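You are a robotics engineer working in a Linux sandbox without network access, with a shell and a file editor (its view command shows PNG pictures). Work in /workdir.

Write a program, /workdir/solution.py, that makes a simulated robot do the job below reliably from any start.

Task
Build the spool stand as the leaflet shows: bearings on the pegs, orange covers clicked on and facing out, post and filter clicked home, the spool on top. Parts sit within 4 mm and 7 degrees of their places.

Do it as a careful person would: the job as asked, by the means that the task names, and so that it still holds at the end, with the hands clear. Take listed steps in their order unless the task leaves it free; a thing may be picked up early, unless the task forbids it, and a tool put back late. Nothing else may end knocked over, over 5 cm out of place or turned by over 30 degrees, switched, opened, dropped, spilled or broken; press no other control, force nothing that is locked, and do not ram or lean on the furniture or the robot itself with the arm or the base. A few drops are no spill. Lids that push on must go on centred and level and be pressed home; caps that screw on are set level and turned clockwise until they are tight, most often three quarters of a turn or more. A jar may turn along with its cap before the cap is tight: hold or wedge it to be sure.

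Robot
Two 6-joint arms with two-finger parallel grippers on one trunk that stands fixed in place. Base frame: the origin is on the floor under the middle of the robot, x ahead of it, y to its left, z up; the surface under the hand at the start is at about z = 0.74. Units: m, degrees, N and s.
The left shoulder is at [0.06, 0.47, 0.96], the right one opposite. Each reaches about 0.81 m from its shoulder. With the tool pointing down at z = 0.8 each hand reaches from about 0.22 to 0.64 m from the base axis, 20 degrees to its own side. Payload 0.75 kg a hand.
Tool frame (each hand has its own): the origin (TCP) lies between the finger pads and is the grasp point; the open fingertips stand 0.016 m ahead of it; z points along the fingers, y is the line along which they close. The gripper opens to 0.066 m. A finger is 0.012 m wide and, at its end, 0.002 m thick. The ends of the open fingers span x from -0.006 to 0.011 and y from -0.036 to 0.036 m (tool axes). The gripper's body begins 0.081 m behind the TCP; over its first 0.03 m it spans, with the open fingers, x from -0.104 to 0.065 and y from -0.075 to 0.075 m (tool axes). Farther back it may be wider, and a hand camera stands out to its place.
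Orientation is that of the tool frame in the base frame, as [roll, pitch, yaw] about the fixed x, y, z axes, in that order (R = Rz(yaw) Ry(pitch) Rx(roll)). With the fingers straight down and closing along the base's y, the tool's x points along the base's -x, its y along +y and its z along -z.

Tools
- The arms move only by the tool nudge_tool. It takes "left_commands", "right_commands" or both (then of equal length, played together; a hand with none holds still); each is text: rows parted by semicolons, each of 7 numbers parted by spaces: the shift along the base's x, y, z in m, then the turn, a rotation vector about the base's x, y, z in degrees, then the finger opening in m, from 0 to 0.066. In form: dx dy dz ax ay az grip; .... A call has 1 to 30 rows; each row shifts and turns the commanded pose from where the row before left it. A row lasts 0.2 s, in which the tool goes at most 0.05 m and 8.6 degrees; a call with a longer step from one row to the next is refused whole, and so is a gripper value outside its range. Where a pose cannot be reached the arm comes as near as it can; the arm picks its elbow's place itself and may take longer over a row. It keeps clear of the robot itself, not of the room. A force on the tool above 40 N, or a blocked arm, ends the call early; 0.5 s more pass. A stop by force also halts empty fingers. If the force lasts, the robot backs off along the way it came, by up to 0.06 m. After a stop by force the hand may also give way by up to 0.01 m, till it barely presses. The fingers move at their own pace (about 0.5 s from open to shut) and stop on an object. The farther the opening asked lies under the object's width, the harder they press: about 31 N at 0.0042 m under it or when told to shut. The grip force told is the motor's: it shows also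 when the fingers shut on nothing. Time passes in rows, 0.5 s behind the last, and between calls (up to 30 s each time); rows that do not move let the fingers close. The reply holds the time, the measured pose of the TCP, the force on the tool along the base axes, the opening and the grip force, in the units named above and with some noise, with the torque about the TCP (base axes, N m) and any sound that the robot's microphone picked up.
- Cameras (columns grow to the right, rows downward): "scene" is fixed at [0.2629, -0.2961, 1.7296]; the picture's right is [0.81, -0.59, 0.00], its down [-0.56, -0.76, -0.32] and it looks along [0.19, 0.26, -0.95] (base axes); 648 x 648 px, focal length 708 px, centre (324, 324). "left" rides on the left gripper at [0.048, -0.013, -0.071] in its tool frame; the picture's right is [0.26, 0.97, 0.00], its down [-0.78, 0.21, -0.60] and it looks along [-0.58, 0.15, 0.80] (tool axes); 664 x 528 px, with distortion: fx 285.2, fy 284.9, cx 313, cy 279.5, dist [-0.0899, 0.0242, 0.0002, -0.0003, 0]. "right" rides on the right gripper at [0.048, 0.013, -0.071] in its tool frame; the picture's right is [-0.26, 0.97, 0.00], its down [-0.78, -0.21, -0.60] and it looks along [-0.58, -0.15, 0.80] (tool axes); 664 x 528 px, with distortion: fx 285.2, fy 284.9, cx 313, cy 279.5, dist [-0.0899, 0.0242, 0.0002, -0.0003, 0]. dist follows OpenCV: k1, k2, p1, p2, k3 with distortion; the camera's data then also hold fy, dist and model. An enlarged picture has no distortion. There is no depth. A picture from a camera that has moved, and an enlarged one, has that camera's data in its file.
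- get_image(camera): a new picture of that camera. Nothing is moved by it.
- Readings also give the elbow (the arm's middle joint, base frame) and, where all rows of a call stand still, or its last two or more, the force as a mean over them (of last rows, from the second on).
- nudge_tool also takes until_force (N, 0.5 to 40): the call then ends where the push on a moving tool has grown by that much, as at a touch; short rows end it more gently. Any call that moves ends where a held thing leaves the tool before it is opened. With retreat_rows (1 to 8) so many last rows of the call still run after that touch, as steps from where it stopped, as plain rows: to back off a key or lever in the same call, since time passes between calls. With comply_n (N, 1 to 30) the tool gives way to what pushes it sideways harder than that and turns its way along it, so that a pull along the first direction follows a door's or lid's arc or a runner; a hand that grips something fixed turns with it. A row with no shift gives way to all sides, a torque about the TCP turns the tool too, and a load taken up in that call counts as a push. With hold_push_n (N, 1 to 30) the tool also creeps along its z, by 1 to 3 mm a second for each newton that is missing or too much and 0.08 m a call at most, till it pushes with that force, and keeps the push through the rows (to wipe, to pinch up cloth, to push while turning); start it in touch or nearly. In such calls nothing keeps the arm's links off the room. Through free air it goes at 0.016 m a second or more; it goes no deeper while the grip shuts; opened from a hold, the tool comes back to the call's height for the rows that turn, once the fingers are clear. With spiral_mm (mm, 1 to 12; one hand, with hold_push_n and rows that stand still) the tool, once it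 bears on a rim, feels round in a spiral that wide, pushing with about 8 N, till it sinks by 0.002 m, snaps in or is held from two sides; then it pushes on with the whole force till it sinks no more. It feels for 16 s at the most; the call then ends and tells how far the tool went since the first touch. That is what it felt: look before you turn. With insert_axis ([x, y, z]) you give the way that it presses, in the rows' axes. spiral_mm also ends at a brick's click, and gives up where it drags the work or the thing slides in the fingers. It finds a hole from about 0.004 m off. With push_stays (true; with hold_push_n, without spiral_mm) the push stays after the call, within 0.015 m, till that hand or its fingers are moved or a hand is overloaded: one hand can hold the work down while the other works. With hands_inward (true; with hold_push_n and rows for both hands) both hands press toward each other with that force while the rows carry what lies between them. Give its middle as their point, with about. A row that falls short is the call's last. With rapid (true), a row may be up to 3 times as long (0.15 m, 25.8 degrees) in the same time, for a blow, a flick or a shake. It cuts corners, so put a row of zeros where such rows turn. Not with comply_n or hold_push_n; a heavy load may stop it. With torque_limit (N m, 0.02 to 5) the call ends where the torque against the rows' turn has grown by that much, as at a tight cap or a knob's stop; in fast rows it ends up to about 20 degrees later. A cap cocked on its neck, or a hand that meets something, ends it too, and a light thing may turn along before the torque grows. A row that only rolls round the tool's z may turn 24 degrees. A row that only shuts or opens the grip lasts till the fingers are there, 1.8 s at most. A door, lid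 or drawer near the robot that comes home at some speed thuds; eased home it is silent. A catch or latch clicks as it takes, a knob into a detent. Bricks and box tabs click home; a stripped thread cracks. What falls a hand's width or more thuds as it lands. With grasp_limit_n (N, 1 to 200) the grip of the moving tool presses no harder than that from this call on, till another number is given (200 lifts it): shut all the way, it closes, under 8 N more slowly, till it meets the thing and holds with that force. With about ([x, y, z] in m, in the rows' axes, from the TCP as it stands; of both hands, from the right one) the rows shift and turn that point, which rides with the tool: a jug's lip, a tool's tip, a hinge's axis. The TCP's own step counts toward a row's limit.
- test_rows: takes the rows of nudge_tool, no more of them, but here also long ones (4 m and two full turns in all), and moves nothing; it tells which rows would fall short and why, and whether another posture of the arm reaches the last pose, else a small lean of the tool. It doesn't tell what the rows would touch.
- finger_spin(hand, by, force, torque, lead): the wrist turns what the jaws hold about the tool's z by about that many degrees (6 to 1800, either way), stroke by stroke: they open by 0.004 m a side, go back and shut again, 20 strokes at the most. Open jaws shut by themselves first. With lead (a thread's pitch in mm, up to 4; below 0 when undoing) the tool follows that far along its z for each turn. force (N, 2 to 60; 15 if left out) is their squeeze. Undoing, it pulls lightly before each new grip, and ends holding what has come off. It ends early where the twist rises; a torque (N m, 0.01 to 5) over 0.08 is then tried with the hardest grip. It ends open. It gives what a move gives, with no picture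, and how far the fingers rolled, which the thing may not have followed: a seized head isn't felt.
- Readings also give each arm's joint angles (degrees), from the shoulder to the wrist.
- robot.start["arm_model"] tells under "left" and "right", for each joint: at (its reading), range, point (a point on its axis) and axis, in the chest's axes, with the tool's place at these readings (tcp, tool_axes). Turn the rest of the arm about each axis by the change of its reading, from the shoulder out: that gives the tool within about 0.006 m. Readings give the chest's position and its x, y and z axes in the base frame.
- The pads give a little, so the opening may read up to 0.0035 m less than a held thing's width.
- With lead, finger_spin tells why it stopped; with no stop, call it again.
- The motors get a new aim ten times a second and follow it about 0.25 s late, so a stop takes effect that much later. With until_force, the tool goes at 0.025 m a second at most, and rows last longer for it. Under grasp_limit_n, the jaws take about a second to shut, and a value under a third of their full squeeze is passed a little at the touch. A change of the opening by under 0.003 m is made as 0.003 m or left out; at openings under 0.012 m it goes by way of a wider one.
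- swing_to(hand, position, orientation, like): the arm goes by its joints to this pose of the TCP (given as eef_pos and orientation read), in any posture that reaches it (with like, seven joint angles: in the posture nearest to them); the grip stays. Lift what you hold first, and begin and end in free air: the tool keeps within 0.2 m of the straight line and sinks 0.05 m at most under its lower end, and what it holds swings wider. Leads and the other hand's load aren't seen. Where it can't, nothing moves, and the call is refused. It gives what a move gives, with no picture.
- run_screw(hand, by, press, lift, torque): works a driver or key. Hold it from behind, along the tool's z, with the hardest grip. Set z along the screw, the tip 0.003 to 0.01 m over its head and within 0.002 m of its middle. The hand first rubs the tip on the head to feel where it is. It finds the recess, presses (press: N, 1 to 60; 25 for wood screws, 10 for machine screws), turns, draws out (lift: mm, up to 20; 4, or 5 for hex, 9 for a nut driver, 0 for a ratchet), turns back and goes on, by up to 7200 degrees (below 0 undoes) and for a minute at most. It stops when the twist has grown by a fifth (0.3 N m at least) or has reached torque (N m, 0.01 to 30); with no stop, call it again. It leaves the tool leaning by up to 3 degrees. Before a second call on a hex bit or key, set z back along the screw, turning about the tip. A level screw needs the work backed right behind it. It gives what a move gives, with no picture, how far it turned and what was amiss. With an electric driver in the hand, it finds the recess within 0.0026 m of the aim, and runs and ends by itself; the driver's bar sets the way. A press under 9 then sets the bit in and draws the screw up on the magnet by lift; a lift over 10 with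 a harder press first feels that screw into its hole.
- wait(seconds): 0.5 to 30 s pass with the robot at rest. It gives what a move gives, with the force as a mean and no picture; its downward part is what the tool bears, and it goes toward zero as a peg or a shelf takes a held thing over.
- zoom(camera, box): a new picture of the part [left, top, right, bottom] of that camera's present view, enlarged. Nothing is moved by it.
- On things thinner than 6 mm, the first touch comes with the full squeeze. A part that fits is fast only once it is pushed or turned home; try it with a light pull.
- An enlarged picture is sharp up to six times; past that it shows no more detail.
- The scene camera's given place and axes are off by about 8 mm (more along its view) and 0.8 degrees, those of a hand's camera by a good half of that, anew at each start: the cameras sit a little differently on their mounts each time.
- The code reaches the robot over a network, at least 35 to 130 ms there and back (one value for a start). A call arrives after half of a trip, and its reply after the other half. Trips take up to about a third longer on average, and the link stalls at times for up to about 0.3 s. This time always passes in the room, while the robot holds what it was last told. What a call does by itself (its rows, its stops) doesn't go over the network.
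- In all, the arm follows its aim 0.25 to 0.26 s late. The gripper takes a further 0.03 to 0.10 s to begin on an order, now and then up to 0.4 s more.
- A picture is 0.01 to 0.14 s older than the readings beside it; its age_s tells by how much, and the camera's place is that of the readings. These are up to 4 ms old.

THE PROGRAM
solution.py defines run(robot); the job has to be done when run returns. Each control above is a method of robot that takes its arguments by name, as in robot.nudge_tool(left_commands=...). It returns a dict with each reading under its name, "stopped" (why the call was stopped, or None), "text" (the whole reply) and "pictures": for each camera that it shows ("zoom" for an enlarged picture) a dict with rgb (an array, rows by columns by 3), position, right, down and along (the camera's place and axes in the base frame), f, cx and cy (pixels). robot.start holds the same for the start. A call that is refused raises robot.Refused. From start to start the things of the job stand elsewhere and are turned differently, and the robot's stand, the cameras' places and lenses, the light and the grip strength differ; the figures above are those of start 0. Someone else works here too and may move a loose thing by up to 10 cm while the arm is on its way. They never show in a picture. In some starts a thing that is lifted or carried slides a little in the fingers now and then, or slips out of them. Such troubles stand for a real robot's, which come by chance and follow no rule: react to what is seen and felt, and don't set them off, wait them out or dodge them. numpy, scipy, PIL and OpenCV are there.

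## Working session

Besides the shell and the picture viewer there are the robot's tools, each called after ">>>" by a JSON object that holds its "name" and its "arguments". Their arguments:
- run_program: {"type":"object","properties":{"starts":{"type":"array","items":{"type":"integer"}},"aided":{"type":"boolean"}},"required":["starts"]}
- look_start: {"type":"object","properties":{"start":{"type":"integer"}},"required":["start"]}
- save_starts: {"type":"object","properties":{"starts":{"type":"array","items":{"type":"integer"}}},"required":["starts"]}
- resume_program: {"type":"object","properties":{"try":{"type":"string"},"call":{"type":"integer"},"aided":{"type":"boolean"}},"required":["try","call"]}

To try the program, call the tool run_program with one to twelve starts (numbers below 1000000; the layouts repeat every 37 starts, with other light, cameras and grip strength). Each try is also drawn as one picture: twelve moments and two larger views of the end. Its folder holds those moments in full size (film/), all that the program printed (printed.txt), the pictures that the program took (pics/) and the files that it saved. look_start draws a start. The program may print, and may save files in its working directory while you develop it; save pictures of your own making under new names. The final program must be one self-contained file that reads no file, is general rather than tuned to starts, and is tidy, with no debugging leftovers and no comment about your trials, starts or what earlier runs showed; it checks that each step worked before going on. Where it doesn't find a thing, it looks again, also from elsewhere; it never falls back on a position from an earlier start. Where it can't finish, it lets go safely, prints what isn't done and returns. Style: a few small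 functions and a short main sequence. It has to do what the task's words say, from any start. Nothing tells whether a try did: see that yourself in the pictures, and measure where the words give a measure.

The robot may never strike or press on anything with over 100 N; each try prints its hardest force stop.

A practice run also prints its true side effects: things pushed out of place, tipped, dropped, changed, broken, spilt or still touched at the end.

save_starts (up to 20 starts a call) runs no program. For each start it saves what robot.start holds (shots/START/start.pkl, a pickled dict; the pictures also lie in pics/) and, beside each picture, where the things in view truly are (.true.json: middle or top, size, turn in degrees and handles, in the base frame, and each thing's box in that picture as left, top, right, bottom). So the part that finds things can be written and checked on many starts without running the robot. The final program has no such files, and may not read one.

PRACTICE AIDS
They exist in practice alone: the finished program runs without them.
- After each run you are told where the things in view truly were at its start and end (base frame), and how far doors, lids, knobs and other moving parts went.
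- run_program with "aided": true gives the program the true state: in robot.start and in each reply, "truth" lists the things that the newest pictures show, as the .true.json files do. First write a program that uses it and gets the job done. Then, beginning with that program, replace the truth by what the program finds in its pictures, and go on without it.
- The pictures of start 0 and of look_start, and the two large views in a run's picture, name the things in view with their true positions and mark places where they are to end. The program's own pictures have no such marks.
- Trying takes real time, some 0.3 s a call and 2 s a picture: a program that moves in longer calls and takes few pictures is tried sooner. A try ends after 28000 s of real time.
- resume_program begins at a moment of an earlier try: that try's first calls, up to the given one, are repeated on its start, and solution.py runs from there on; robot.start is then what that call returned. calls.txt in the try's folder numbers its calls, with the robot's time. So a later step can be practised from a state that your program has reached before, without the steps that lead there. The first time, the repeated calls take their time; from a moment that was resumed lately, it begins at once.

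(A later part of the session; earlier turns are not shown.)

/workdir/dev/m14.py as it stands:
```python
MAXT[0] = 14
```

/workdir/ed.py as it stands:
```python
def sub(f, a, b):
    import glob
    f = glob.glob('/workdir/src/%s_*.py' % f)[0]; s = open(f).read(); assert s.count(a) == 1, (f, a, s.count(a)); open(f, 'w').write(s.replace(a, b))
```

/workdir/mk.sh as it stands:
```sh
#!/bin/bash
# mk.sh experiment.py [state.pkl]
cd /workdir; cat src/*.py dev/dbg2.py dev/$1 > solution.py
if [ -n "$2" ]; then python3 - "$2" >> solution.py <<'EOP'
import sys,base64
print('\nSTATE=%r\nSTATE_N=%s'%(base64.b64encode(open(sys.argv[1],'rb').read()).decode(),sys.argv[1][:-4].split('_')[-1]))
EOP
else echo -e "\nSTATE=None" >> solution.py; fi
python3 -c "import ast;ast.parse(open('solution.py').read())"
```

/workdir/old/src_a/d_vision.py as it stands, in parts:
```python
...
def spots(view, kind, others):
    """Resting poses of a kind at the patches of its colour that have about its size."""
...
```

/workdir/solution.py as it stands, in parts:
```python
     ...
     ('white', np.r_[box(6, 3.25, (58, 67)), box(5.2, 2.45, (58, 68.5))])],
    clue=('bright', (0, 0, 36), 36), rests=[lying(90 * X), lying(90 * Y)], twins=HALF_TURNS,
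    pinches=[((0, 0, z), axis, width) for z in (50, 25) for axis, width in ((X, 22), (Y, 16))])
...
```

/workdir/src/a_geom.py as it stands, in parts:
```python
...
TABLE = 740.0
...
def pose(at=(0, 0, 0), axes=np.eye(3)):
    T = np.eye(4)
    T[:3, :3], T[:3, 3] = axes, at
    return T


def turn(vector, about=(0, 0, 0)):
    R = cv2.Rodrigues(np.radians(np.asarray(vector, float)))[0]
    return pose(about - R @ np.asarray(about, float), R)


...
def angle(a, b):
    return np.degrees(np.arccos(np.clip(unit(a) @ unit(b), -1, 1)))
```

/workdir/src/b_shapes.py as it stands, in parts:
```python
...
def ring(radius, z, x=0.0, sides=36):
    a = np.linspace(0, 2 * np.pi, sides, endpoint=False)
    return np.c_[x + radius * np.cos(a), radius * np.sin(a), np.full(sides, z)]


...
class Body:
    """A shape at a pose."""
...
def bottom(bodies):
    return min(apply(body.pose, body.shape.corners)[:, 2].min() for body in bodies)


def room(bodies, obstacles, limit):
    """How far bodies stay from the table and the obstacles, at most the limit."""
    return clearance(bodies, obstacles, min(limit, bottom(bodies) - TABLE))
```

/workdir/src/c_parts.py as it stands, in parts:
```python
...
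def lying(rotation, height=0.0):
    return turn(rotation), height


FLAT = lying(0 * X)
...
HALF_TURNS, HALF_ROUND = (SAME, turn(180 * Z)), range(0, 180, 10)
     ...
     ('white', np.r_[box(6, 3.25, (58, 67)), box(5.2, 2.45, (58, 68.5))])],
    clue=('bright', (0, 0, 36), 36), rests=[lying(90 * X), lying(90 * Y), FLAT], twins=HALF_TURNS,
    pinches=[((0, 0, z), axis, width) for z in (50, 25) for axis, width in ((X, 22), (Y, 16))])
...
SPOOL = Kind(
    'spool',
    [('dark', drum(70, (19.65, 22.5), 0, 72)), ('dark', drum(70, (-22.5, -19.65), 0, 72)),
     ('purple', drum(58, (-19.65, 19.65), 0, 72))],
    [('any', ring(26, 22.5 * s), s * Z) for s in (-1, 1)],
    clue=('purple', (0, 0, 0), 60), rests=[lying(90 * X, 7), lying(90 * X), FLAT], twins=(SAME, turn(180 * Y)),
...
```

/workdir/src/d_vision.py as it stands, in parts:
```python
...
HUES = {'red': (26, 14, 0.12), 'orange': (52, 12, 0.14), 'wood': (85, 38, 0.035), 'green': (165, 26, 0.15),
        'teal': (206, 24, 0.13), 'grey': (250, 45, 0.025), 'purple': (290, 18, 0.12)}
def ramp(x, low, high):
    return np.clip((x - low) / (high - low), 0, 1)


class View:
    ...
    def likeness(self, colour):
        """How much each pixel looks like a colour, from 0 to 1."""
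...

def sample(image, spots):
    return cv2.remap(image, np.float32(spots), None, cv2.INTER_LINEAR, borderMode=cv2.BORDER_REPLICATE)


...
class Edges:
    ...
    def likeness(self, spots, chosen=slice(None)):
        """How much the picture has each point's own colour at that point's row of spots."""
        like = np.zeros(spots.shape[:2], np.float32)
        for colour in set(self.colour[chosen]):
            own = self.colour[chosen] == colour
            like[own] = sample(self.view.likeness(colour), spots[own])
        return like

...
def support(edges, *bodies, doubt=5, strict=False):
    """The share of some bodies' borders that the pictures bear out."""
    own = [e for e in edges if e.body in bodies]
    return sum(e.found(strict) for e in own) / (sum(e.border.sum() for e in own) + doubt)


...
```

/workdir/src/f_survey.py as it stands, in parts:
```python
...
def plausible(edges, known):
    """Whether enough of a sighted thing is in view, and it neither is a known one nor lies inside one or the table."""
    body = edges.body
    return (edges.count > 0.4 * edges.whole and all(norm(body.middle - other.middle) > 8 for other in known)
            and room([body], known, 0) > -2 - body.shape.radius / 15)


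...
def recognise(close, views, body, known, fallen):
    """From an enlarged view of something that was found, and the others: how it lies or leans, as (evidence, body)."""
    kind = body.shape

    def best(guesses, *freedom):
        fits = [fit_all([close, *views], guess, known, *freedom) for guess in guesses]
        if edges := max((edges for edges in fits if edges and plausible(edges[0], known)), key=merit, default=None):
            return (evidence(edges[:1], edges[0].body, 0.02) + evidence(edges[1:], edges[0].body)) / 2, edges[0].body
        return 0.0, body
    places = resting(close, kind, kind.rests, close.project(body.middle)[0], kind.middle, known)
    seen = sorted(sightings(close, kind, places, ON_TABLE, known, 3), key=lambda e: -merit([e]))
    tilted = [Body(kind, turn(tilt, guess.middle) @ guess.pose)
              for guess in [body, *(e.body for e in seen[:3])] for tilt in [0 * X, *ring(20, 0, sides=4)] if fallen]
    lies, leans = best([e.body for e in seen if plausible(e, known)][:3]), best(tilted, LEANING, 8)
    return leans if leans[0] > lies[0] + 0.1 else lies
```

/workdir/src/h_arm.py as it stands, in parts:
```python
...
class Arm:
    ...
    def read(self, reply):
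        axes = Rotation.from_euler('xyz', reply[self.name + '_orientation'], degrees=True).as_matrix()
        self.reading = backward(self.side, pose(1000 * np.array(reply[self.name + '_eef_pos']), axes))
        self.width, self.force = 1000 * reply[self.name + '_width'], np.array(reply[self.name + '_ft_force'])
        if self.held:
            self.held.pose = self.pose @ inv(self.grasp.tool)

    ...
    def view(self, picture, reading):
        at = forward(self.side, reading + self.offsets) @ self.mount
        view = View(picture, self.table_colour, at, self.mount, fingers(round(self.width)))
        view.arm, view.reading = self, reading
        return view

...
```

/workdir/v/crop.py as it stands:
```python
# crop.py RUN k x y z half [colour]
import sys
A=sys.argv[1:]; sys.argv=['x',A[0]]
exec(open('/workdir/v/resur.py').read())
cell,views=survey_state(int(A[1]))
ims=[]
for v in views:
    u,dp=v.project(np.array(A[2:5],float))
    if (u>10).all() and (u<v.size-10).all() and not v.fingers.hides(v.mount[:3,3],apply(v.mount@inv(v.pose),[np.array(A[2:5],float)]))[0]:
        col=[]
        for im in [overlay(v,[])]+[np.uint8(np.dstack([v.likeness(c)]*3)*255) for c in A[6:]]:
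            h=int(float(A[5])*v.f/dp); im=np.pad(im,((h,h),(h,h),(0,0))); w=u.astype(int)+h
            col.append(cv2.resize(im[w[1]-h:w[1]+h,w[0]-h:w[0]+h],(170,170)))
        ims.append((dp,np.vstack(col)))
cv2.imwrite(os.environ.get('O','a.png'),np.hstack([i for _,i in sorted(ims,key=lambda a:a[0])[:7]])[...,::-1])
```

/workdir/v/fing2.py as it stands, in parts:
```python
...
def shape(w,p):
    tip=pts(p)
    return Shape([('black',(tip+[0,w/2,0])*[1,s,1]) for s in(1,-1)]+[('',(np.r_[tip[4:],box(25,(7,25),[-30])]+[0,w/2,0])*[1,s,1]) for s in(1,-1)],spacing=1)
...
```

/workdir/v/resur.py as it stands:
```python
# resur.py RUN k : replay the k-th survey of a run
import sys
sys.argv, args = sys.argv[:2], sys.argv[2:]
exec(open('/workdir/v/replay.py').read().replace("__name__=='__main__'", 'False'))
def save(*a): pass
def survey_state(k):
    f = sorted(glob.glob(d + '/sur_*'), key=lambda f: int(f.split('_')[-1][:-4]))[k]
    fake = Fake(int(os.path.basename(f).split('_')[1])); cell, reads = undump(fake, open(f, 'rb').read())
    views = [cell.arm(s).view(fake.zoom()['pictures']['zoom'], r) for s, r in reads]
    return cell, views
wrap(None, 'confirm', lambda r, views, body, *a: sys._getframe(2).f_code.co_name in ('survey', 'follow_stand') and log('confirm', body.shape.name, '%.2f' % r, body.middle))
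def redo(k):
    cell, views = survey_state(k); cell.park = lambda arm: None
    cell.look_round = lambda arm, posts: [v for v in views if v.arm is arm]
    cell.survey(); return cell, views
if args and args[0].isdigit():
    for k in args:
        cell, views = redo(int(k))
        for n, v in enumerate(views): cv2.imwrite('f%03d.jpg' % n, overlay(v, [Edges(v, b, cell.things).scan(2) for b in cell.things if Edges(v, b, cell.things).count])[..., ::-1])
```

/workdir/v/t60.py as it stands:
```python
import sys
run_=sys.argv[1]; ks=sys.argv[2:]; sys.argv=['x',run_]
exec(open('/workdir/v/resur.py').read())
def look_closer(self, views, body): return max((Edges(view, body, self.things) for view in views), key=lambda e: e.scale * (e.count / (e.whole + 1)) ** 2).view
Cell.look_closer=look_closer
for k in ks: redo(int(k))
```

```bash
cd /workdir && cat > _e.py <<'EOF'
from ed import sub
sub('f', "and room([body], known, 0) > -2 - body.shape.radius / 15)", "and room([body], known, 0) > -2 - body.shape.radius / 15 - 6 * support([edges], body) ** 2)")
sub('f', """    return leans if leans[0] > lies[0] + 0.1 else lies
""", """    share, body = leans if leans[0] > lies[0] + 0.1 else lies
    return share, Body(kind, pose(max(0, TABLE - bottom([body])) * Z) @ body.pose)
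""")
EOF
python3 _e.py; export OMP_NUM_THREADS=1 OPENBLAS_NUM_THREADS=1; python3 v/t62.py 055_start154 1 FILTER 1 | tail -3;  python3 v/t62.py 055_start154 19 SPOOL 1; ls v/f00*; cp v/f001.jpg v/a.jpg
```

```text
   0    10   recognise filter [ 335. -215.  751.] -> 0.78 [ 335. -216.  756.] up [0.  0.9 0.4] x [-0.4 -0.9]
   0    10   fit f001 close fil 0.23
5.942118958
   0     6   find spool 3 0.19[ 454. -461.  763.] 0.18[ 419. -411.  817.] 0.17[ 402. -441.  817.] 0.15[ 422. -431.  817.] 0.14[ 402. -467.  810.]
    True room -6.9 sup 0.16 merit -82 [ 403.8 -451.3  810. ] [0.0, 1.0, -0.0]
    True room -4.4 sup 0.12 merit -91 [ 402.1 -445.5  817. ] [0.0, 1.0, 0.0]
    True room -5.1 sup 0.18 merit -85 [ 409.  -439.8  810. ] [0.0, 1.0, -0.0]
    True room -5.9 sup 0.36 merit -58 [ 447.1 -460.9  767. ] [-0.07, -0.05, 1.0]
    False room -28.8 sup 0.21 merit -65 [ 452.  -460.6  758.1] [0.25, 0.28, 0.93]
    False room -11.5 sup 0.12 merit -100 [ 448.6 -458.6  772. ] [-0.31, 0.03, 0.95]
    False room -24.1 sup 0.31 merit -57 [ 451.3 -461.2  757.6] [-0.04, -0.29, 0.96]
    False room -31.9 sup 0.37 merit -24 [ 448.7 -460.   761.9] [0.43, -0.24, 0.87]
    False room -13.8 sup 0.24 merit -53 [ 423.1 -456.1  755.7] [-0.02, -0.08, 1.0]
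    False room -15.3 sup 0.10 merit -89 [ 419.8 -453.7  763.5] [0.14, 0.04, 0.99]
    False room -17.0 sup 0.18 merit -70 [ 423.5 -457.8  757.2] [-0.02, 0.17, 0.98]
    False room -29.0 sup 0.17 merit -52 [ 423.7 -456.5  761.7] [-0.41, -0.13, 0.9]
    False room -16.5 sup 0.08 merit -50 [ 420.  -452.8  772. ] [-0.05, -0.39, 0.92]
    False room -14.3 sup 0.27 merit -53 [ 423.  -456.2  756.3] [-0.07, 0.06, 1.0]
    False room -15.0 sup 0.09 merit -88 [ 419.2 -452.9  763.3] [-0.06, -0.14, 0.99]
    False room -17.5 sup 0.20 merit -71 [ 423.6 -457.7  756.7] [0.17, -0.04, 0.99]
    False room -30.3 sup 0.16 merit -55 [ 424.1 -457.4  760.5] [-0.13, 0.42, 0.9]
    False room -15.3 sup 0.13 merit -47 [ 419.6 -452.4  772.5] [-0.3, 0.24, 0.92]
    False room -13.9 sup 0.23 merit -54 [ 422.9 -456.   755.7] [-0.06, 0.06, 1.0]
    False room -15.4 sup 0.11 merit -90 [ 419.9 -453.8  763.7] [-0.07, -0.13, 0.99]
    False room -17.9 sup 0.17 merit -71 [ 423.2 -457.5  756.9] [0.17, -0.07, 0.98]
    False room -27.8 sup 0.15 merit -59 [ 422.5 -456.7  760. ] [0.14, 0.36, 0.92]
    False room -17.2 sup 0.11 merit -48 [ 419.9 -453.1  771. ] [-0.3, 0.26, 0.92]
   0    16   recognise spool [ 454. -461.  763.] -> 0.30 [ 447. -461.  769.] up [-0.1 -0.   1. ] x [0.9 0.4]
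   0    16   fit f001 close spo 0.13
9.462808458000001
v/f000.jpg
v/f001.jpg
v/f002.jpg
v/f003.jpg
v/f004.jpg
v/f005.jpg
v/f006.jpg
v/f007.jpg
v/f008.jpg
```

View /workdir/v/a.jpg

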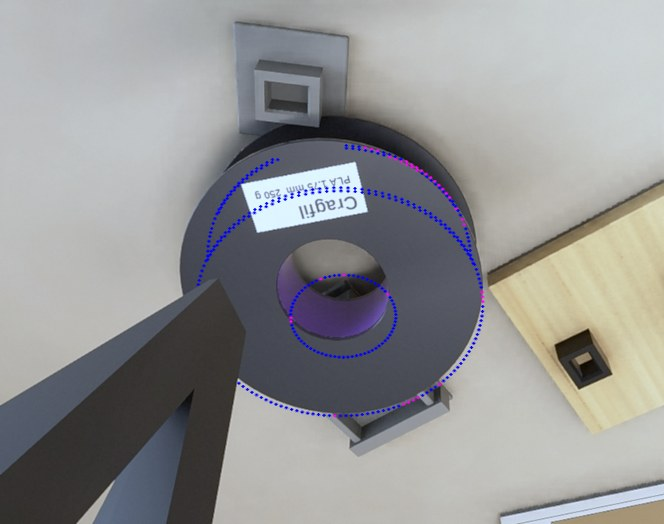

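```bash
cd /workdir && cat > _e.py <<'EOF'
from ed import sub
sub('f', """def recognise(""", """def lifted(kind, T):
    \"\"\"A thing at a pose, or as much higher as keeps it out of the table.\"\"\"
    return Body(kind, pose(max(0, TABLE - bottom([Body(kind, T)])) * Z) @ T)


def recognise(""")
sub('f', """    tilted = [Body(kind, turn(tilt, guess.middle) @ guess.pose)
              for guess in [body, *(e.body for e in seen[:3])] for tilt in [0 * X, *ring(20, 0, sides=4)] if fallen]
""", """    tilted = [lifted(kind, turn(tilt, guess.middle) @ guess.pose) for guess in [body, *(e.body for e in seen[:3])]
              for tilt in [0 * X, *ring(10 if kind is SPOOL else 20, 0, sides=5)] if fallen]
""")
sub('f', "    return share, Body(kind, pose(max(0, TABLE - bottom([body])) * Z) @ body.pose)\n", "    return share, lifted(kind, body.pose)\n")
EOF
python3 _e.py; export OMP_NUM_THREADS=1 OPENBLAS_NUM_THREADS=1; python3 v/t62.py 055_start154 1 FILTER 1 | tail -3;  python3 v/t62.py 055_start154 19 SPOOL 1; python3 v/t62.py 055_start154 16 SPOOL 1 | tail -30
```

```text
   0    11   recognise filter [ 335. -215.  751.] -> 0.78 [ 335. -216.  756.] up [0.  0.9 0.4] x [-0.4 -0.9]
   0    11   fit f001 close fil 0.23
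6.836297528000001
   0     7   find spool 3 0.19[ 454. -461.  763.] 0.18[ 419. -411.  817.] 0.17[ 402. -441.  817.] 0.15[ 422. -431.  817.] 0.14[ 402. -467.  810.]
    True room -6.9 sup 0.16 merit -82 [ 403.8 -451.3  810. ] [0.0, 1.0, -0.0]
    True room -4.4 sup 0.12 merit -91 [ 402.1 -445.5  817. ] [0.0, 1.0, 0.0]
    True room -5.1 sup 0.18 merit -85 [ 409.  -439.8  810. ] [0.0, 1.0, -0.0]
    True room -5.9 sup 0.35 merit -59 [ 447.1 -460.8  767.2] [-0.08, -0.05, 1.0]
    True room 0.0 sup 0.22 merit -88 [ 447.8 -458.   780.7] [-0.11, 0.16, 0.98]
    True room -1.2 sup 0.24 merit -80 [ 449.3 -459.5  773.7] [-0.17, 0.06, 0.98]
    True room -4.1 sup 0.23 merit -82 [ 451.2 -458.9  770.8] [-0.18, 0.04, 0.98]
    True room -2.9 sup 0.22 merit -71 [ 453.  -459.6  766.9] [0.07, -0.06, 1.0]
    True room -6.2 sup 0.25 merit -65 [ 451.5 -460.2  769.8] [0.2, 0.03, 0.98]
    False room -13.8 sup 0.24 merit -53 [ 423.1 -456.1  755.7] [-0.02, -0.08, 1.0]
    True room -9.0 sup 0.92 merit 65 [ 429.5 -456.7  776.6] [0.02, -0.15, 0.99]
    True room -9.0 sup 0.93 merit 67 [ 429.5 -456.7  776.6] [0.02, -0.15, 0.99]
    False room -15.4 sup 0.32 merit -33 [ 428.1 -455.2  775.7] [-0.16, -0.29, 0.94]
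    False room -14.1 sup 0.48 merit -14 [ 427.9 -455.6  775.7] [-0.01, -0.26, 0.97]
    False room -11.6 sup 0.48 merit -10 [ 423.  -454.7  779.8] [0.08, -0.29, 0.95]
    False room -14.3 sup 0.27 merit -53 [ 423.  -456.2  756.3] [-0.07, 0.06, 1.0]
    True room -9.0 sup 0.92 merit 64 [ 429.5 -456.7  776.6] [-0.15, 0.03, 0.99]
    True room -9.0 sup 0.92 merit 67 [ 429.5 -456.7  776.6] [-0.15, 0.03, 0.99]
    False room -15.0 sup 0.35 merit -33 [ 428.  -455.1  775.9] [-0.22, 0.24, 0.95]
    False room -14.1 sup 0.48 merit -16 [ 427.9 -455.6  775.6] [-0.24, 0.09, 0.97]
    False room -11.3 sup 0.49 merit -12 [ 422.9 -454.5  780. ] [-0.3, 0.02, 0.95]
    False room -13.9 sup 0.23 merit -54 [ 422.9 -456.   755.7] [-0.06, 0.06, 1.0]
    True room -9.0 sup 0.94 merit 66 [ 429.5 -456.7  776.6] [-0.13, 0.07, 0.99]
    True room -9.0 sup 0.91 merit 66 [ 429.5 -456.7  776.6] [-0.13, 0.07, 0.99]
    False room -15.5 sup 0.33 merit -33 [ 428.1 -455.1  775.5] [-0.15, 0.29, 0.94]
    False room -14.0 sup 0.47 merit -16 [ 427.9 -455.6  775.7] [-0.2, 0.17, 0.97]
    False room -11.0 sup 0.49 merit -11 [ 422.7 -454.4  780.1] [-0.27, 0.11, 0.96]
   0    18   recognise spool [ 454. -461.  763.] -> 0.77 [ 429. -457.  777.] up [-0.1  0.   1. ] x [-1. -0.]
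   0    18   fit f001 close spo 0.72
11.234521337
    True room 0.0 sup 0.12 merit -96 [ 422.  -428.7  817. ] [0.0, 1.0, 0.0]
    True room 0.0 sup 0.12 merit -96 [ 422.  -428.7  817. ] [-0.0, 1.0, -0.0]
    True room -5.0 sup 0.10 merit -95 [ 413.9 -437.4  817. ] [-0.0, 1.0, -0.0]
    True room -6.1 sup 0.10 merit -94 [ 462.  -458.7  762. ] [0.07, 0.03, 1.0]
    True room -0.3 sup 0.09 merit -95 [ 454.4 -457.6  776.2] [0.16, -0.08, 0.98]
    True room -4.4 sup 0.11 merit -99 [ 458.5 -458.   774.6] [0.24, 0.02, 0.97]
    True room -5.0 sup 0.08 merit -92 [ 460.2 -459.   766.6] [0.06, 0.09, 0.99]
    True room -4.2 sup 0.07 merit -90 [ 459.5 -458.9  767.6] [-0.0, 0.07, 1.0]
    True room -0.2 sup 0.08 merit -94 [ 458.8 -456.9  770.2] [-0.03, -0.09, 1.0]
    True room -9.5 sup 0.94 merit 46 [ 429.7 -456.   776.1] [0.07, -0.13, 0.99]
    True room -3.6 sup 0.31 merit -51 [ 435.7 -462.8  776.1] [0.1, 0.07, 0.99]
    True room -2.8 sup 0.31 merit -51 [ 436.7 -463.1  774.5] [0.04, 0.08, 1.0]
    True room -6.6 sup 0.36 merit -40 [ 439.3 -462.   772.3] [-0.02, -0.02, 1.0]
    True room -9.1 sup 0.91 merit 46 [ 429.5 -456.5  776.5] [0.07, -0.14, 0.99]
    True room -7.7 sup 0.47 merit -31 [ 432.  -459.8  776.1] [0.11, -0.03, 0.99]
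    True room -9.4 sup 0.93 merit 46 [ 429.7 -456.   776.1] [-0.13, 0.08, 0.99]
    True room -3.8 sup 0.30 merit -52 [ 435.6 -462.6  776.1] [-0.05, -0.11, 0.99]
    True room -2.3 sup 0.32 merit -52 [ 437.2 -462.5  775.6] [0.02, -0.04, 1.0]
    True room -6.8 sup 0.37 merit -39 [ 439.4 -462.   772.2] [0.01, 0.03, 1.0]
    True room -9.1 sup 0.92 merit 46 [ 429.5 -456.5  776.5] [-0.13, 0.08, 0.99]
    True room -7.8 sup 0.47 merit -31 [ 431.9 -459.7  776.2] [-0.11, -0.03, 0.99]
    True room -9.5 sup 0.92 merit 46 [ 429.7 -456.   776.1] [-0.15, 0.0, 0.99]
    True room -3.1 sup 0.28 merit -50 [ 436.  -462.9  776.2] [0.03, -0.11, 0.99]
    True room -3.0 sup 0.30 merit -52 [ 436.5 -462.7  775. ] [0.04, -0.04, 1.0]
    True room -6.5 sup 0.38 merit -39 [ 439.2 -461.8  772.6] [-0.01, 0.04, 1.0]
    True room -9.1 sup 0.90 merit 46 [ 429.6 -456.5  776.5] [-0.15, 0.01, 0.99]
    True room -7.7 sup 0.46 merit -34 [ 431.9 -459.7  776.2] [-0.09, -0.07, 0.99]
   0    18   recognise spool [ 460. -458.  762.] -> 0.76 [ 430. -457.  777.] up [-0.2  0.   1. ] x [-1.   0.1]
   0    18   fit f001 close spo 0.45
11.505068607000002
```

```bash
cd /workdir && export OMP_NUM_THREADS=1 OPENBLAS_NUM_THREADS=1; echo 'import resource; print("RSS", resource.getrusage(0).ru_maxrss/1024)' >> v/t60.py; python3 v/t60.py 055_start154 9 | cut -c1-170 | tail -12; grep -n "likeness" src/*.py | cut -c1-170
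```

```text
   0    46   fit f003 close pos 0.21
   0    57   recognise post in its holder [758. 458. 777.] -> 0.13 [793. 486. 777.] up [-0. -0.  1.] x [0. 1.]
   0    57   fit f004 close pos 0.16
   0   100   find post 3 0.76[ 573. -275.  763.] 0.56[ 701. -402.  774.] 0.43[ 589. -282.  748.] 0.35[ 453. -201.  763.] 0.34[681. -14. 774.] 0.33[819. 482. 774.]
   0   110   recognise post [ 573. -275.  763.] -> 0.81 [ 573. -275.  763.] up [-0.  1.  0.] x [-0.7  0.7]
   0   110   fit f005 close pos 0.86
   0   119   recognise post [ 701. -402.  774.] -> 0.70 [ 704. -402.  775.] up [-0.2  0.1  1. ] x [0.2 1. ]
   0   119   fit f006 close pos 0.65
   0   129   recognise post [ 589. -282.  748.] -> 0.81 [ 573. -275.  763.] up [-0.  1.  0.] x [-0.7  0.7]
   0   129   fit f007 close pos 0.86
   0   129 SURVEY base[ 514. -274.  758.] choc[ 521. -481.  750.] spoo[ 521. -483.  817.] leaf[ 790. -215.  872.] rack[547. -20. 746.] fram[306. 153. 750.] fram[428. -62.
RSS 591.04296875
src/d_vision.py:33:    def likeness(self, colour):
src/d_vision.py:46:                like = np.maximum(like, 0.5 * self.likeness('pale')) if colour == 'wood' else like
src/d_vision.py:50:                like = self.likeness('pale') * ramp(2 * rgb[..., 2] - rgb[..., 0], 0.6, 1.7)
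src/d_vision.py:54:                like = self.likeness('pale') * (ramp(rgb[..., 2], -0.3, 1.35) if colour == 'white' else ramp(rgb[..., 0], 1.3, 0.5))
src/d_vision.py:56:                like = 1 - self.likeness('red') if colour == 'steel' else np.ones_like(lit)
src/d_vision.py:98:    def likeness(self, spots, chosen=slice(None)):
src/d_vision.py:103:            like[own] = sample(self.view.likeness(colour), spots[own])
src/d_vision.py:110:        inner, outer = (self.likeness(side, chosen) for side in sides)
src/d_vision.py:126:        like = self.likeness(spots)
src/d_vision.py:250:        _, _, stats, centres = cv2.connectedComponentsWithStats(np.uint8(view.likeness(colour) > 0.5))
src/d_vision.py:254:    regions, _ = finder.detectRegions(np.uint8(255 * view.likeness(colour)))
```

```bash
cd /workdir && export OMP_NUM_THREADS=1 OPENBLAS_NUM_THREADS=1; python3 v/crop.py 055_start154 9 704 -402 775 70 bright
```

```text
(no output)
```

View /workdir/v/a.png

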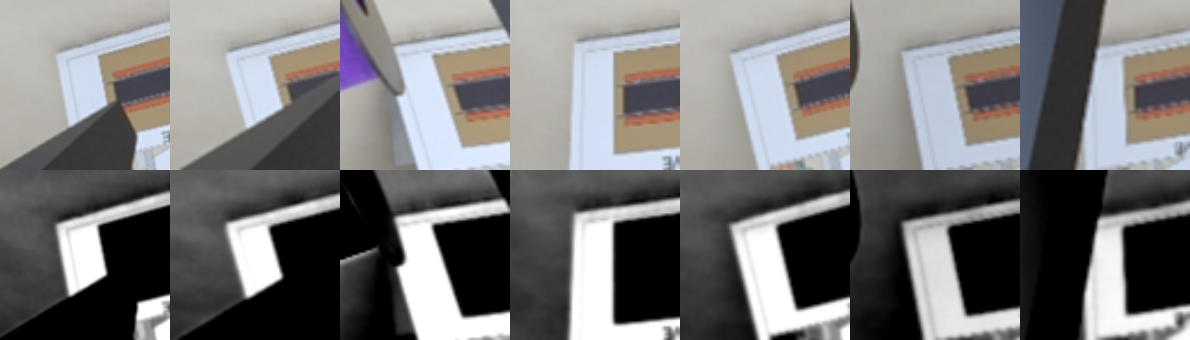

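```bash
cd /workdir && cat > _e.py <<'EOF'
from ed import sub
sub('c', "rests=[lying(90 * X), lying(90 * Y), FLAT], twins=HALF_TURNS,", "rests=[lying(90 * X), lying(90 * Y)], twins=HALF_TURNS,")
s=open('src/d_vision.py').read()
a=s.index('    def likeness(self, colour):'); b=s.index('def sample(')
s=s[:a]+'''    def likeness(self, colour):
        """How much each pixel looks like a colour, from 0 to 1."""
        rgb = self.soft
        if colour == 'grey':
            rgb = rgb / (cv2.medianBlur(np.uint8(np.clip(rgb, 0, 1.7) * 150), 121) / 150 + 0.01)
        r, g, b = np.moveaxis(rgb / (rgb.sum(2, keepdims=True) + 0.15), 2, 0)
        chroma = (r - g) / 2 ** 0.5 + 1j * (r + g - 2 * b) / 6 ** 0.5
        lit = ramp(self.soft.max(2), 0.25, 0.4)
        pale = ramp(abs(chroma), 0.14, 0.09) * lit
        if colour in HUES:
            hue, tolerance, least = HUES[colour]
            off = abs(np.angle(chroma * np.exp(-1j * np.radians(hue)), deg=True))
            like = ramp(off / tolerance, 1.3, 0.7) * ramp(abs(chroma) / least, 0.5, 1) * (lit if least < 0.1 else 1)
            return np.maximum(like, 0.5 * pale) if colour == 'wood' else like
        if colour in ('black', 'dark'):
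            return ramp(rgb.max(2) - 0.27 * (colour == 'dark'), 0.7, 0.4)
        if colour == 'bright':
            return pale * ramp(2 * rgb[..., 2] - rgb[..., 0], 0.6, 1.7)
        if colour in ('white', 'dull'):
            return pale * (ramp(rgb[..., 2], -0.3, 1.35) if colour == 'white' else ramp(rgb[..., 0], 1.3, 0.5))
        return 1 - self.likeness('red') if colour == 'steel' else np.ones_like(lit)

    def map(self, colour):
        """The likeness from 0 to 255, worked out only once."""
        if colour not in self.maps:
            self.maps[colour] = np.uint8(255 * self.likeness(colour) + 0.5)
        return self.maps[colour]


'''+s[b:]
open('src/d_vision.py','w').write(s)
sub('d', "like[own] = sample(self.view.likeness(colour), spots[own])", "like[own] = sample(self.view.map(colour), spots[own]) / 255")
sub('d', "np.uint8(view.likeness(colour) > 0.5)", "view.map(colour) // 128")
sub('d', "finder.detectRegions(np.uint8(255 * view.likeness(colour)))", "finder.detectRegions(view.map(colour))")
EOF
python3 _e.py; export OMP_NUM_THREADS=1 OPENBLAS_NUM_THREADS=1;  python3 v/t60.py 055_start154 9 | cut -c1-170 | tail -22; python3 v/t60.py 055_start154 0 | cut -c1-170 | grep -v "fit f"
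```

```text
   0     5 confirm bearing 0.41 [527.8  57.6 755.5]
   0     5 confirm bearing 0.45 [552.8 -44.8 755.5]
   0     6 confirm bearing 0.43 [565.1 -96.6 755.5]
   0     7   find filter 1 0.41[ 335. -216.  751.]
   0    14   recognise filter [ 335. -216.  751.] -> 0.79 [ 335. -217.  756.] up [0.  0.9 0.4] x [-0.4 -0.9]
   0    14   fit f001 close fil 0.65
   0    25   find post in its holder 1 0.41[ 381. -452.  777.] 0.17[ 564. -265.  792.] 0.14[758. 458. 777.] 0.14[726. 265. 777.] 0.14[773. 265. 777.] 0.13[ 449. -354.  77
   0    32   recognise post in its holder [ 381. -452.  777.] -> 0.50 [ 381. -452.  777.] up [ 0. -0.  1.] x [-0.2  1. ]
   0    32   fit f002 close pos 0.55
   0    42   recognise post in its holder [ 564. -265.  792.] -> 0.25 [ 544. -276.  788.] up [ 0.  -0.3  1. ] x [0.9 0.5]
   0    42   fit f003 close pos 0.08
   0    53   recognise post in its holder [758. 458. 777.] -> 0.13 [793. 486. 777.] up [ 0. -0.  1.] x [0. 1.]
   0    53   fit f004 close pos 0.16
   0    81   find post 2 0.76[ 573. -275.  763.] 0.43[ 589. -282.  748.] 0.35[ 453. -201.  763.] 0.29[ 199. -265.  751.] 0.29[ 555. -264.  766.] 0.27[828. 494. 748.]
   0    91   recognise post [ 573. -275.  763.] -> 0.81 [ 573. -275.  763.] up [-0.  1.  0.] x [-0.7  0.7]
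   0    91   fit f005 close pos 0.86
   0   101   recognise post [ 589. -282.  748.] -> 0.81 [ 573. -275.  763.] up [-0.  1.  0.] x [-0.7  0.7]
   0   101   fit f006 close pos 0.86
   0   111   recognise post [ 453. -201.  763.] -> 0.33 [ 453. -201.  763.] up [-0.  1. -0.] x [ 0.3 -1. ]
   0   111   fit f007 close pos 0.31
   0   111 SURVEY base[ 514. -274.  758.] choc[ 521. -481.  750.] spoo[ 521. -483.  817.] leaf[ 790. -215.  872.] rack[547. -20. 746.] fram[306. 153. 750.] fram[428. -62.
RSS 352.58984375
   0    10 offsets [-1.2 -0.2 -0.1  1.8 -0.4 -2. ] [ 0.8 -0.1  0.  -2.7 -2.1 -3.1]
   0    16   find base 1 0.72[ 514. -273.  758.] 0.24[ 777. -247.  758.] 0.22[603. -99. 758.] 0.22[ 741. -361.  758.] 0.22[ 794. -248.  758.] 0.21[ 762. -226.  758.]
   0    17   find spool 1 0.63[ 521. -481.  817.] 0.25[ 535. -521.  817.]
   0    21   find leaflet 1 0.57[ 788. -214.  872.] 0.26[ 799. -101.  872.] 0.20[765. -54. 872.] 0.20[786. -56. 872.]
   0    22   find rack 1 0.73[547. -19. 746.]
   0    25   find frame 1 0.78[306. 153. 750.] 0.74[428. -61. 750.]
   0    26   recognise frame [306. 153. 750.] -> 0.86 [306. 153. 750.] up [-0. -0.  1.] x [-0.8 -0.6]
   0    27   recognise frame [428. -61. 750.] -> 0.84 [428. -61. 750.] up [-0. -0.  1.] x [ 0.1 -1. ]
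   0    29   find cover 1 0.78[347. -47. 745.] 0.76[ 307. -205.  744.] 0.02[ 194. -461.  745.]
   0    30   recognise cover [347. -47. 745.] -> 0.87 [347. -47. 745.] up [0. 0. 1.] x [0.1 1. ]
   0    30   recognise cover [ 307. -205.  744.] -> 0.86 [ 307. -205.  745.] up [ 0. -0.  1.] x [0.6 0.8]
   0    31   find filter 1 0.64[ 293. -328.  751.]
   0    32   recognise filter [ 293. -328.  751.] -> 0.69 [ 293. -328.  751.] up [-1.  0. -0.] x [0. 0.]
   0    36   find bearing 1 0.46[540.   7. 756.] 0.45[528.  57. 756.] 0.44[553. -44. 756.] 0.41[566. -96. 756.]
   0    36   recognise bearing [540.   7. 756.] -> 0.48 [540.   7. 756.] up [ 0. -0.  1.] x [0.4 0.9]
   0    36   recognise bearing [528.  57. 756.] -> 0.49 [528.  57. 756.] up [ 0. -0.  1.] x [ 1.  -0.1]
   0    37   recognise bearing [553. -44. 756.] -> 0.45 [553. -45. 756.] up [-0. -0.  1.] x [-0.7  0.7]
   0    37   recognise bearing [566. -96. 756.] -> 0.48 [566. -96. 756.] up [ 0. -0.  1.] x [0.7 0.7]
   0    42   find post in its holder 1 0.70[ 381. -452.  777.] 0.18[ 664. -272.  777.] 0.16[689. 470. 777.]
   0    43   recognise post in its holder [ 381. -452.  777.] -> 0.79 [ 381. -452.  777.] up [ 0. -0.  1.] x [-0.2  1. ]
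   0    43 SURVEY base[ 514. -273.  758.] choc[ 521. -481.  750.] spoo[ 521. -481.  817.] leaf[ 788. -214.  872.] rack[547. -19. 746.] fram[306. 153. 750.] fram[428. -61.
RSS 276.86328125
```

```bash
cd /workdir && cat > _e.py <<'EOF'
from ed import sub
sub('d', """        pale = ramp(abs(chroma), 0.14, 0.09) * lit
""", "")
sub('d', """        if colour == 'bright':
            return pale * ramp(2 * rgb[..., 2] - rgb[..., 0], 0.6, 1.7)
        if colour in ('white', 'dull'):
            return pale * (ramp(rgb[..., 2], -0.3, 1.35) if colour == 'white' else ramp(rgb[..., 0], 1.3, 0.5))
""", """        if colour in SHADES:
            mix, low, high = SHADES[colour]
            return ramp(abs(chroma), 0.14, 0.09) * lit * ramp(rgb @ np.float32(mix), low, high)
""")
sub('d', """'purple': (290, 18, 0.12)}
""", """'purple': (290, 18, 0.12)}
# For each shade without a hue: a mix of red, green and blue, and where that goes from unlike to like it.
SHADES = {'pale': ((0, 0, 0), -1, 0), 'bright': ((-1, 0, 2), 0.6, 1.7), 'white': ((0, 0, 1), -0.3, 1.35), 'dull': ((1, 0, 0), 1.3, 0.5)}
""")
EOF
python3 _e.py; export OMP_NUM_THREADS=1 OPENBLAS_NUM_THREADS=1; python3 v/t60.py 055_start154 0 | cut -c1-170 | grep -v "fit f"; cp -r src old/src_i6; ./mk.sh m14.py
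```

```text
Traceback (most recent call last):
  File "/workdir/v/t60.py", line 6, in <module>
    for k in ks: redo(int(k))
                 ~~~~^^^^^^^^
  File "<string>", line 15, in redo
  File "<string>", line 55, in g
  File "<string>", line 79, in survey
  File "<string>", line 55, in g
  File "<string>", line 35, in calibrate
  File "<string>", line 13, in landmarks
  File "<string>", line 275, in sightings
  File "<string>", line 275, in <genexpr>
  File "<string>", line 225, in align
  File "<string>", line 111, in contrast
  File "<string>", line 111, in <genexpr>
  File "<string>", line 104, in likeness
  File "<string>", line 58, in map
  File "<string>", line 47, in likeness
NameError: name 'pale' is not defined. Did you mean: 'place'?
```

```bash
cd /workdir && cat > _e.py <<'EOF'
from ed import sub
sub('d', "0.5 * pale)", "0.5 * self.likeness('pale'))")
EOF
python3 _e.py; export OMP_NUM_THREADS=1 OPENBLAS_NUM_THREADS=1; python3 v/t60.py 055_start154 0 | cut -c1-170 | grep -v "fit f"; rm -rf old/src_i6; cp -r src old/src_i6; ./mk.sh m14.py; df -h /workdir | tail -1
```

```text
   0    11 offsets [-1.2 -0.2 -0.1  1.8 -0.4 -2. ] [ 0.8 -0.1  0.  -2.7 -2.1 -3.1]
   0    17   find base 1 0.72[ 514. -273.  758.] 0.24[ 777. -247.  758.] 0.22[603. -99. 758.] 0.22[ 741. -361.  758.] 0.22[ 794. -248.  758.] 0.21[ 762. -226.  758.]
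   0    18   find spool 1 0.63[ 521. -481.  817.] 0.25[ 535. -521.  817.]
   0    22   find leaflet 1 0.58[ 790. -215.  872.] 0.25[793. -99. 872.] 0.18[766. -54. 872.] 0.17[786. -56. 872.]
   0    23   find rack 1 0.73[547. -19. 746.]
   0    25   find frame 1 0.78[306. 153. 750.] 0.74[428. -61. 750.]
   0    26   recognise frame [306. 153. 750.] -> 0.86 [306. 153. 750.] up [-0. -0.  1.] x [-0.8 -0.6]
   0    27   recognise frame [428. -61. 750.] -> 0.84 [428. -61. 750.] up [-0. -0.  1.] x [ 0.1 -1. ]
   0    29   find cover 1 0.78[347. -47. 745.] 0.76[ 307. -205.  744.] 0.02[ 194. -461.  745.]
   0    30   recognise cover [347. -47. 745.] -> 0.87 [347. -47. 745.] up [0. 0. 1.] x [0.1 1. ]
   0    31   recognise cover [ 307. -205.  744.] -> 0.86 [ 307. -205.  745.] up [ 0. -0.  1.] x [0.6 0.8]
   0    32   find filter 1 0.64[ 293. -328.  751.]
   0    32   recognise filter [ 293. -328.  751.] -> 0.69 [ 293. -328.  751.] up [-1.  0. -0.] x [0. 0.]
   0    36   find bearing 1 0.46[540.   7. 756.] 0.45[528.  57. 756.] 0.44[553. -44. 756.] 0.41[566. -96. 756.]
   0    36   recognise bearing [540.   7. 756.] -> 0.48 [540.   7. 756.] up [ 0. -0.  1.] x [0.4 0.9]
   0    37   recognise bearing [528.  57. 756.] -> 0.49 [528.  57. 756.] up [ 0. -0.  1.] x [ 1.  -0.1]
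   0    37   recognise bearing [553. -44. 756.] -> 0.45 [553. -45. 756.] up [-0. -0.  1.] x [-0.7  0.7]
   0    38   recognise bearing [566. -96. 756.] -> 0.48 [566. -96. 756.] up [ 0. -0.  1.] x [0.7 0.7]
   0    42   find post in its holder 1 0.70[ 381. -452.  777.] 0.18[ 664. -272.  777.] 0.16[689. 470. 777.]
   0    43   recognise post in its holder [ 381. -452.  777.] -> 0.79 [ 381. -452.  777.] up [ 0. -0.  1.] x [-0.2  1. ]
   0    43 SURVEY base[ 514. -273.  758.] choc[ 521. -481.  750.] spoo[ 521. -481.  817.] leaf[ 790. -215.  872.] rack[547. -19. 746.] fram[306. 153. 750.] fram[428. -61.
RSS 274.91796875
/dev/vda        252G  7.3G   74G   9% /
```

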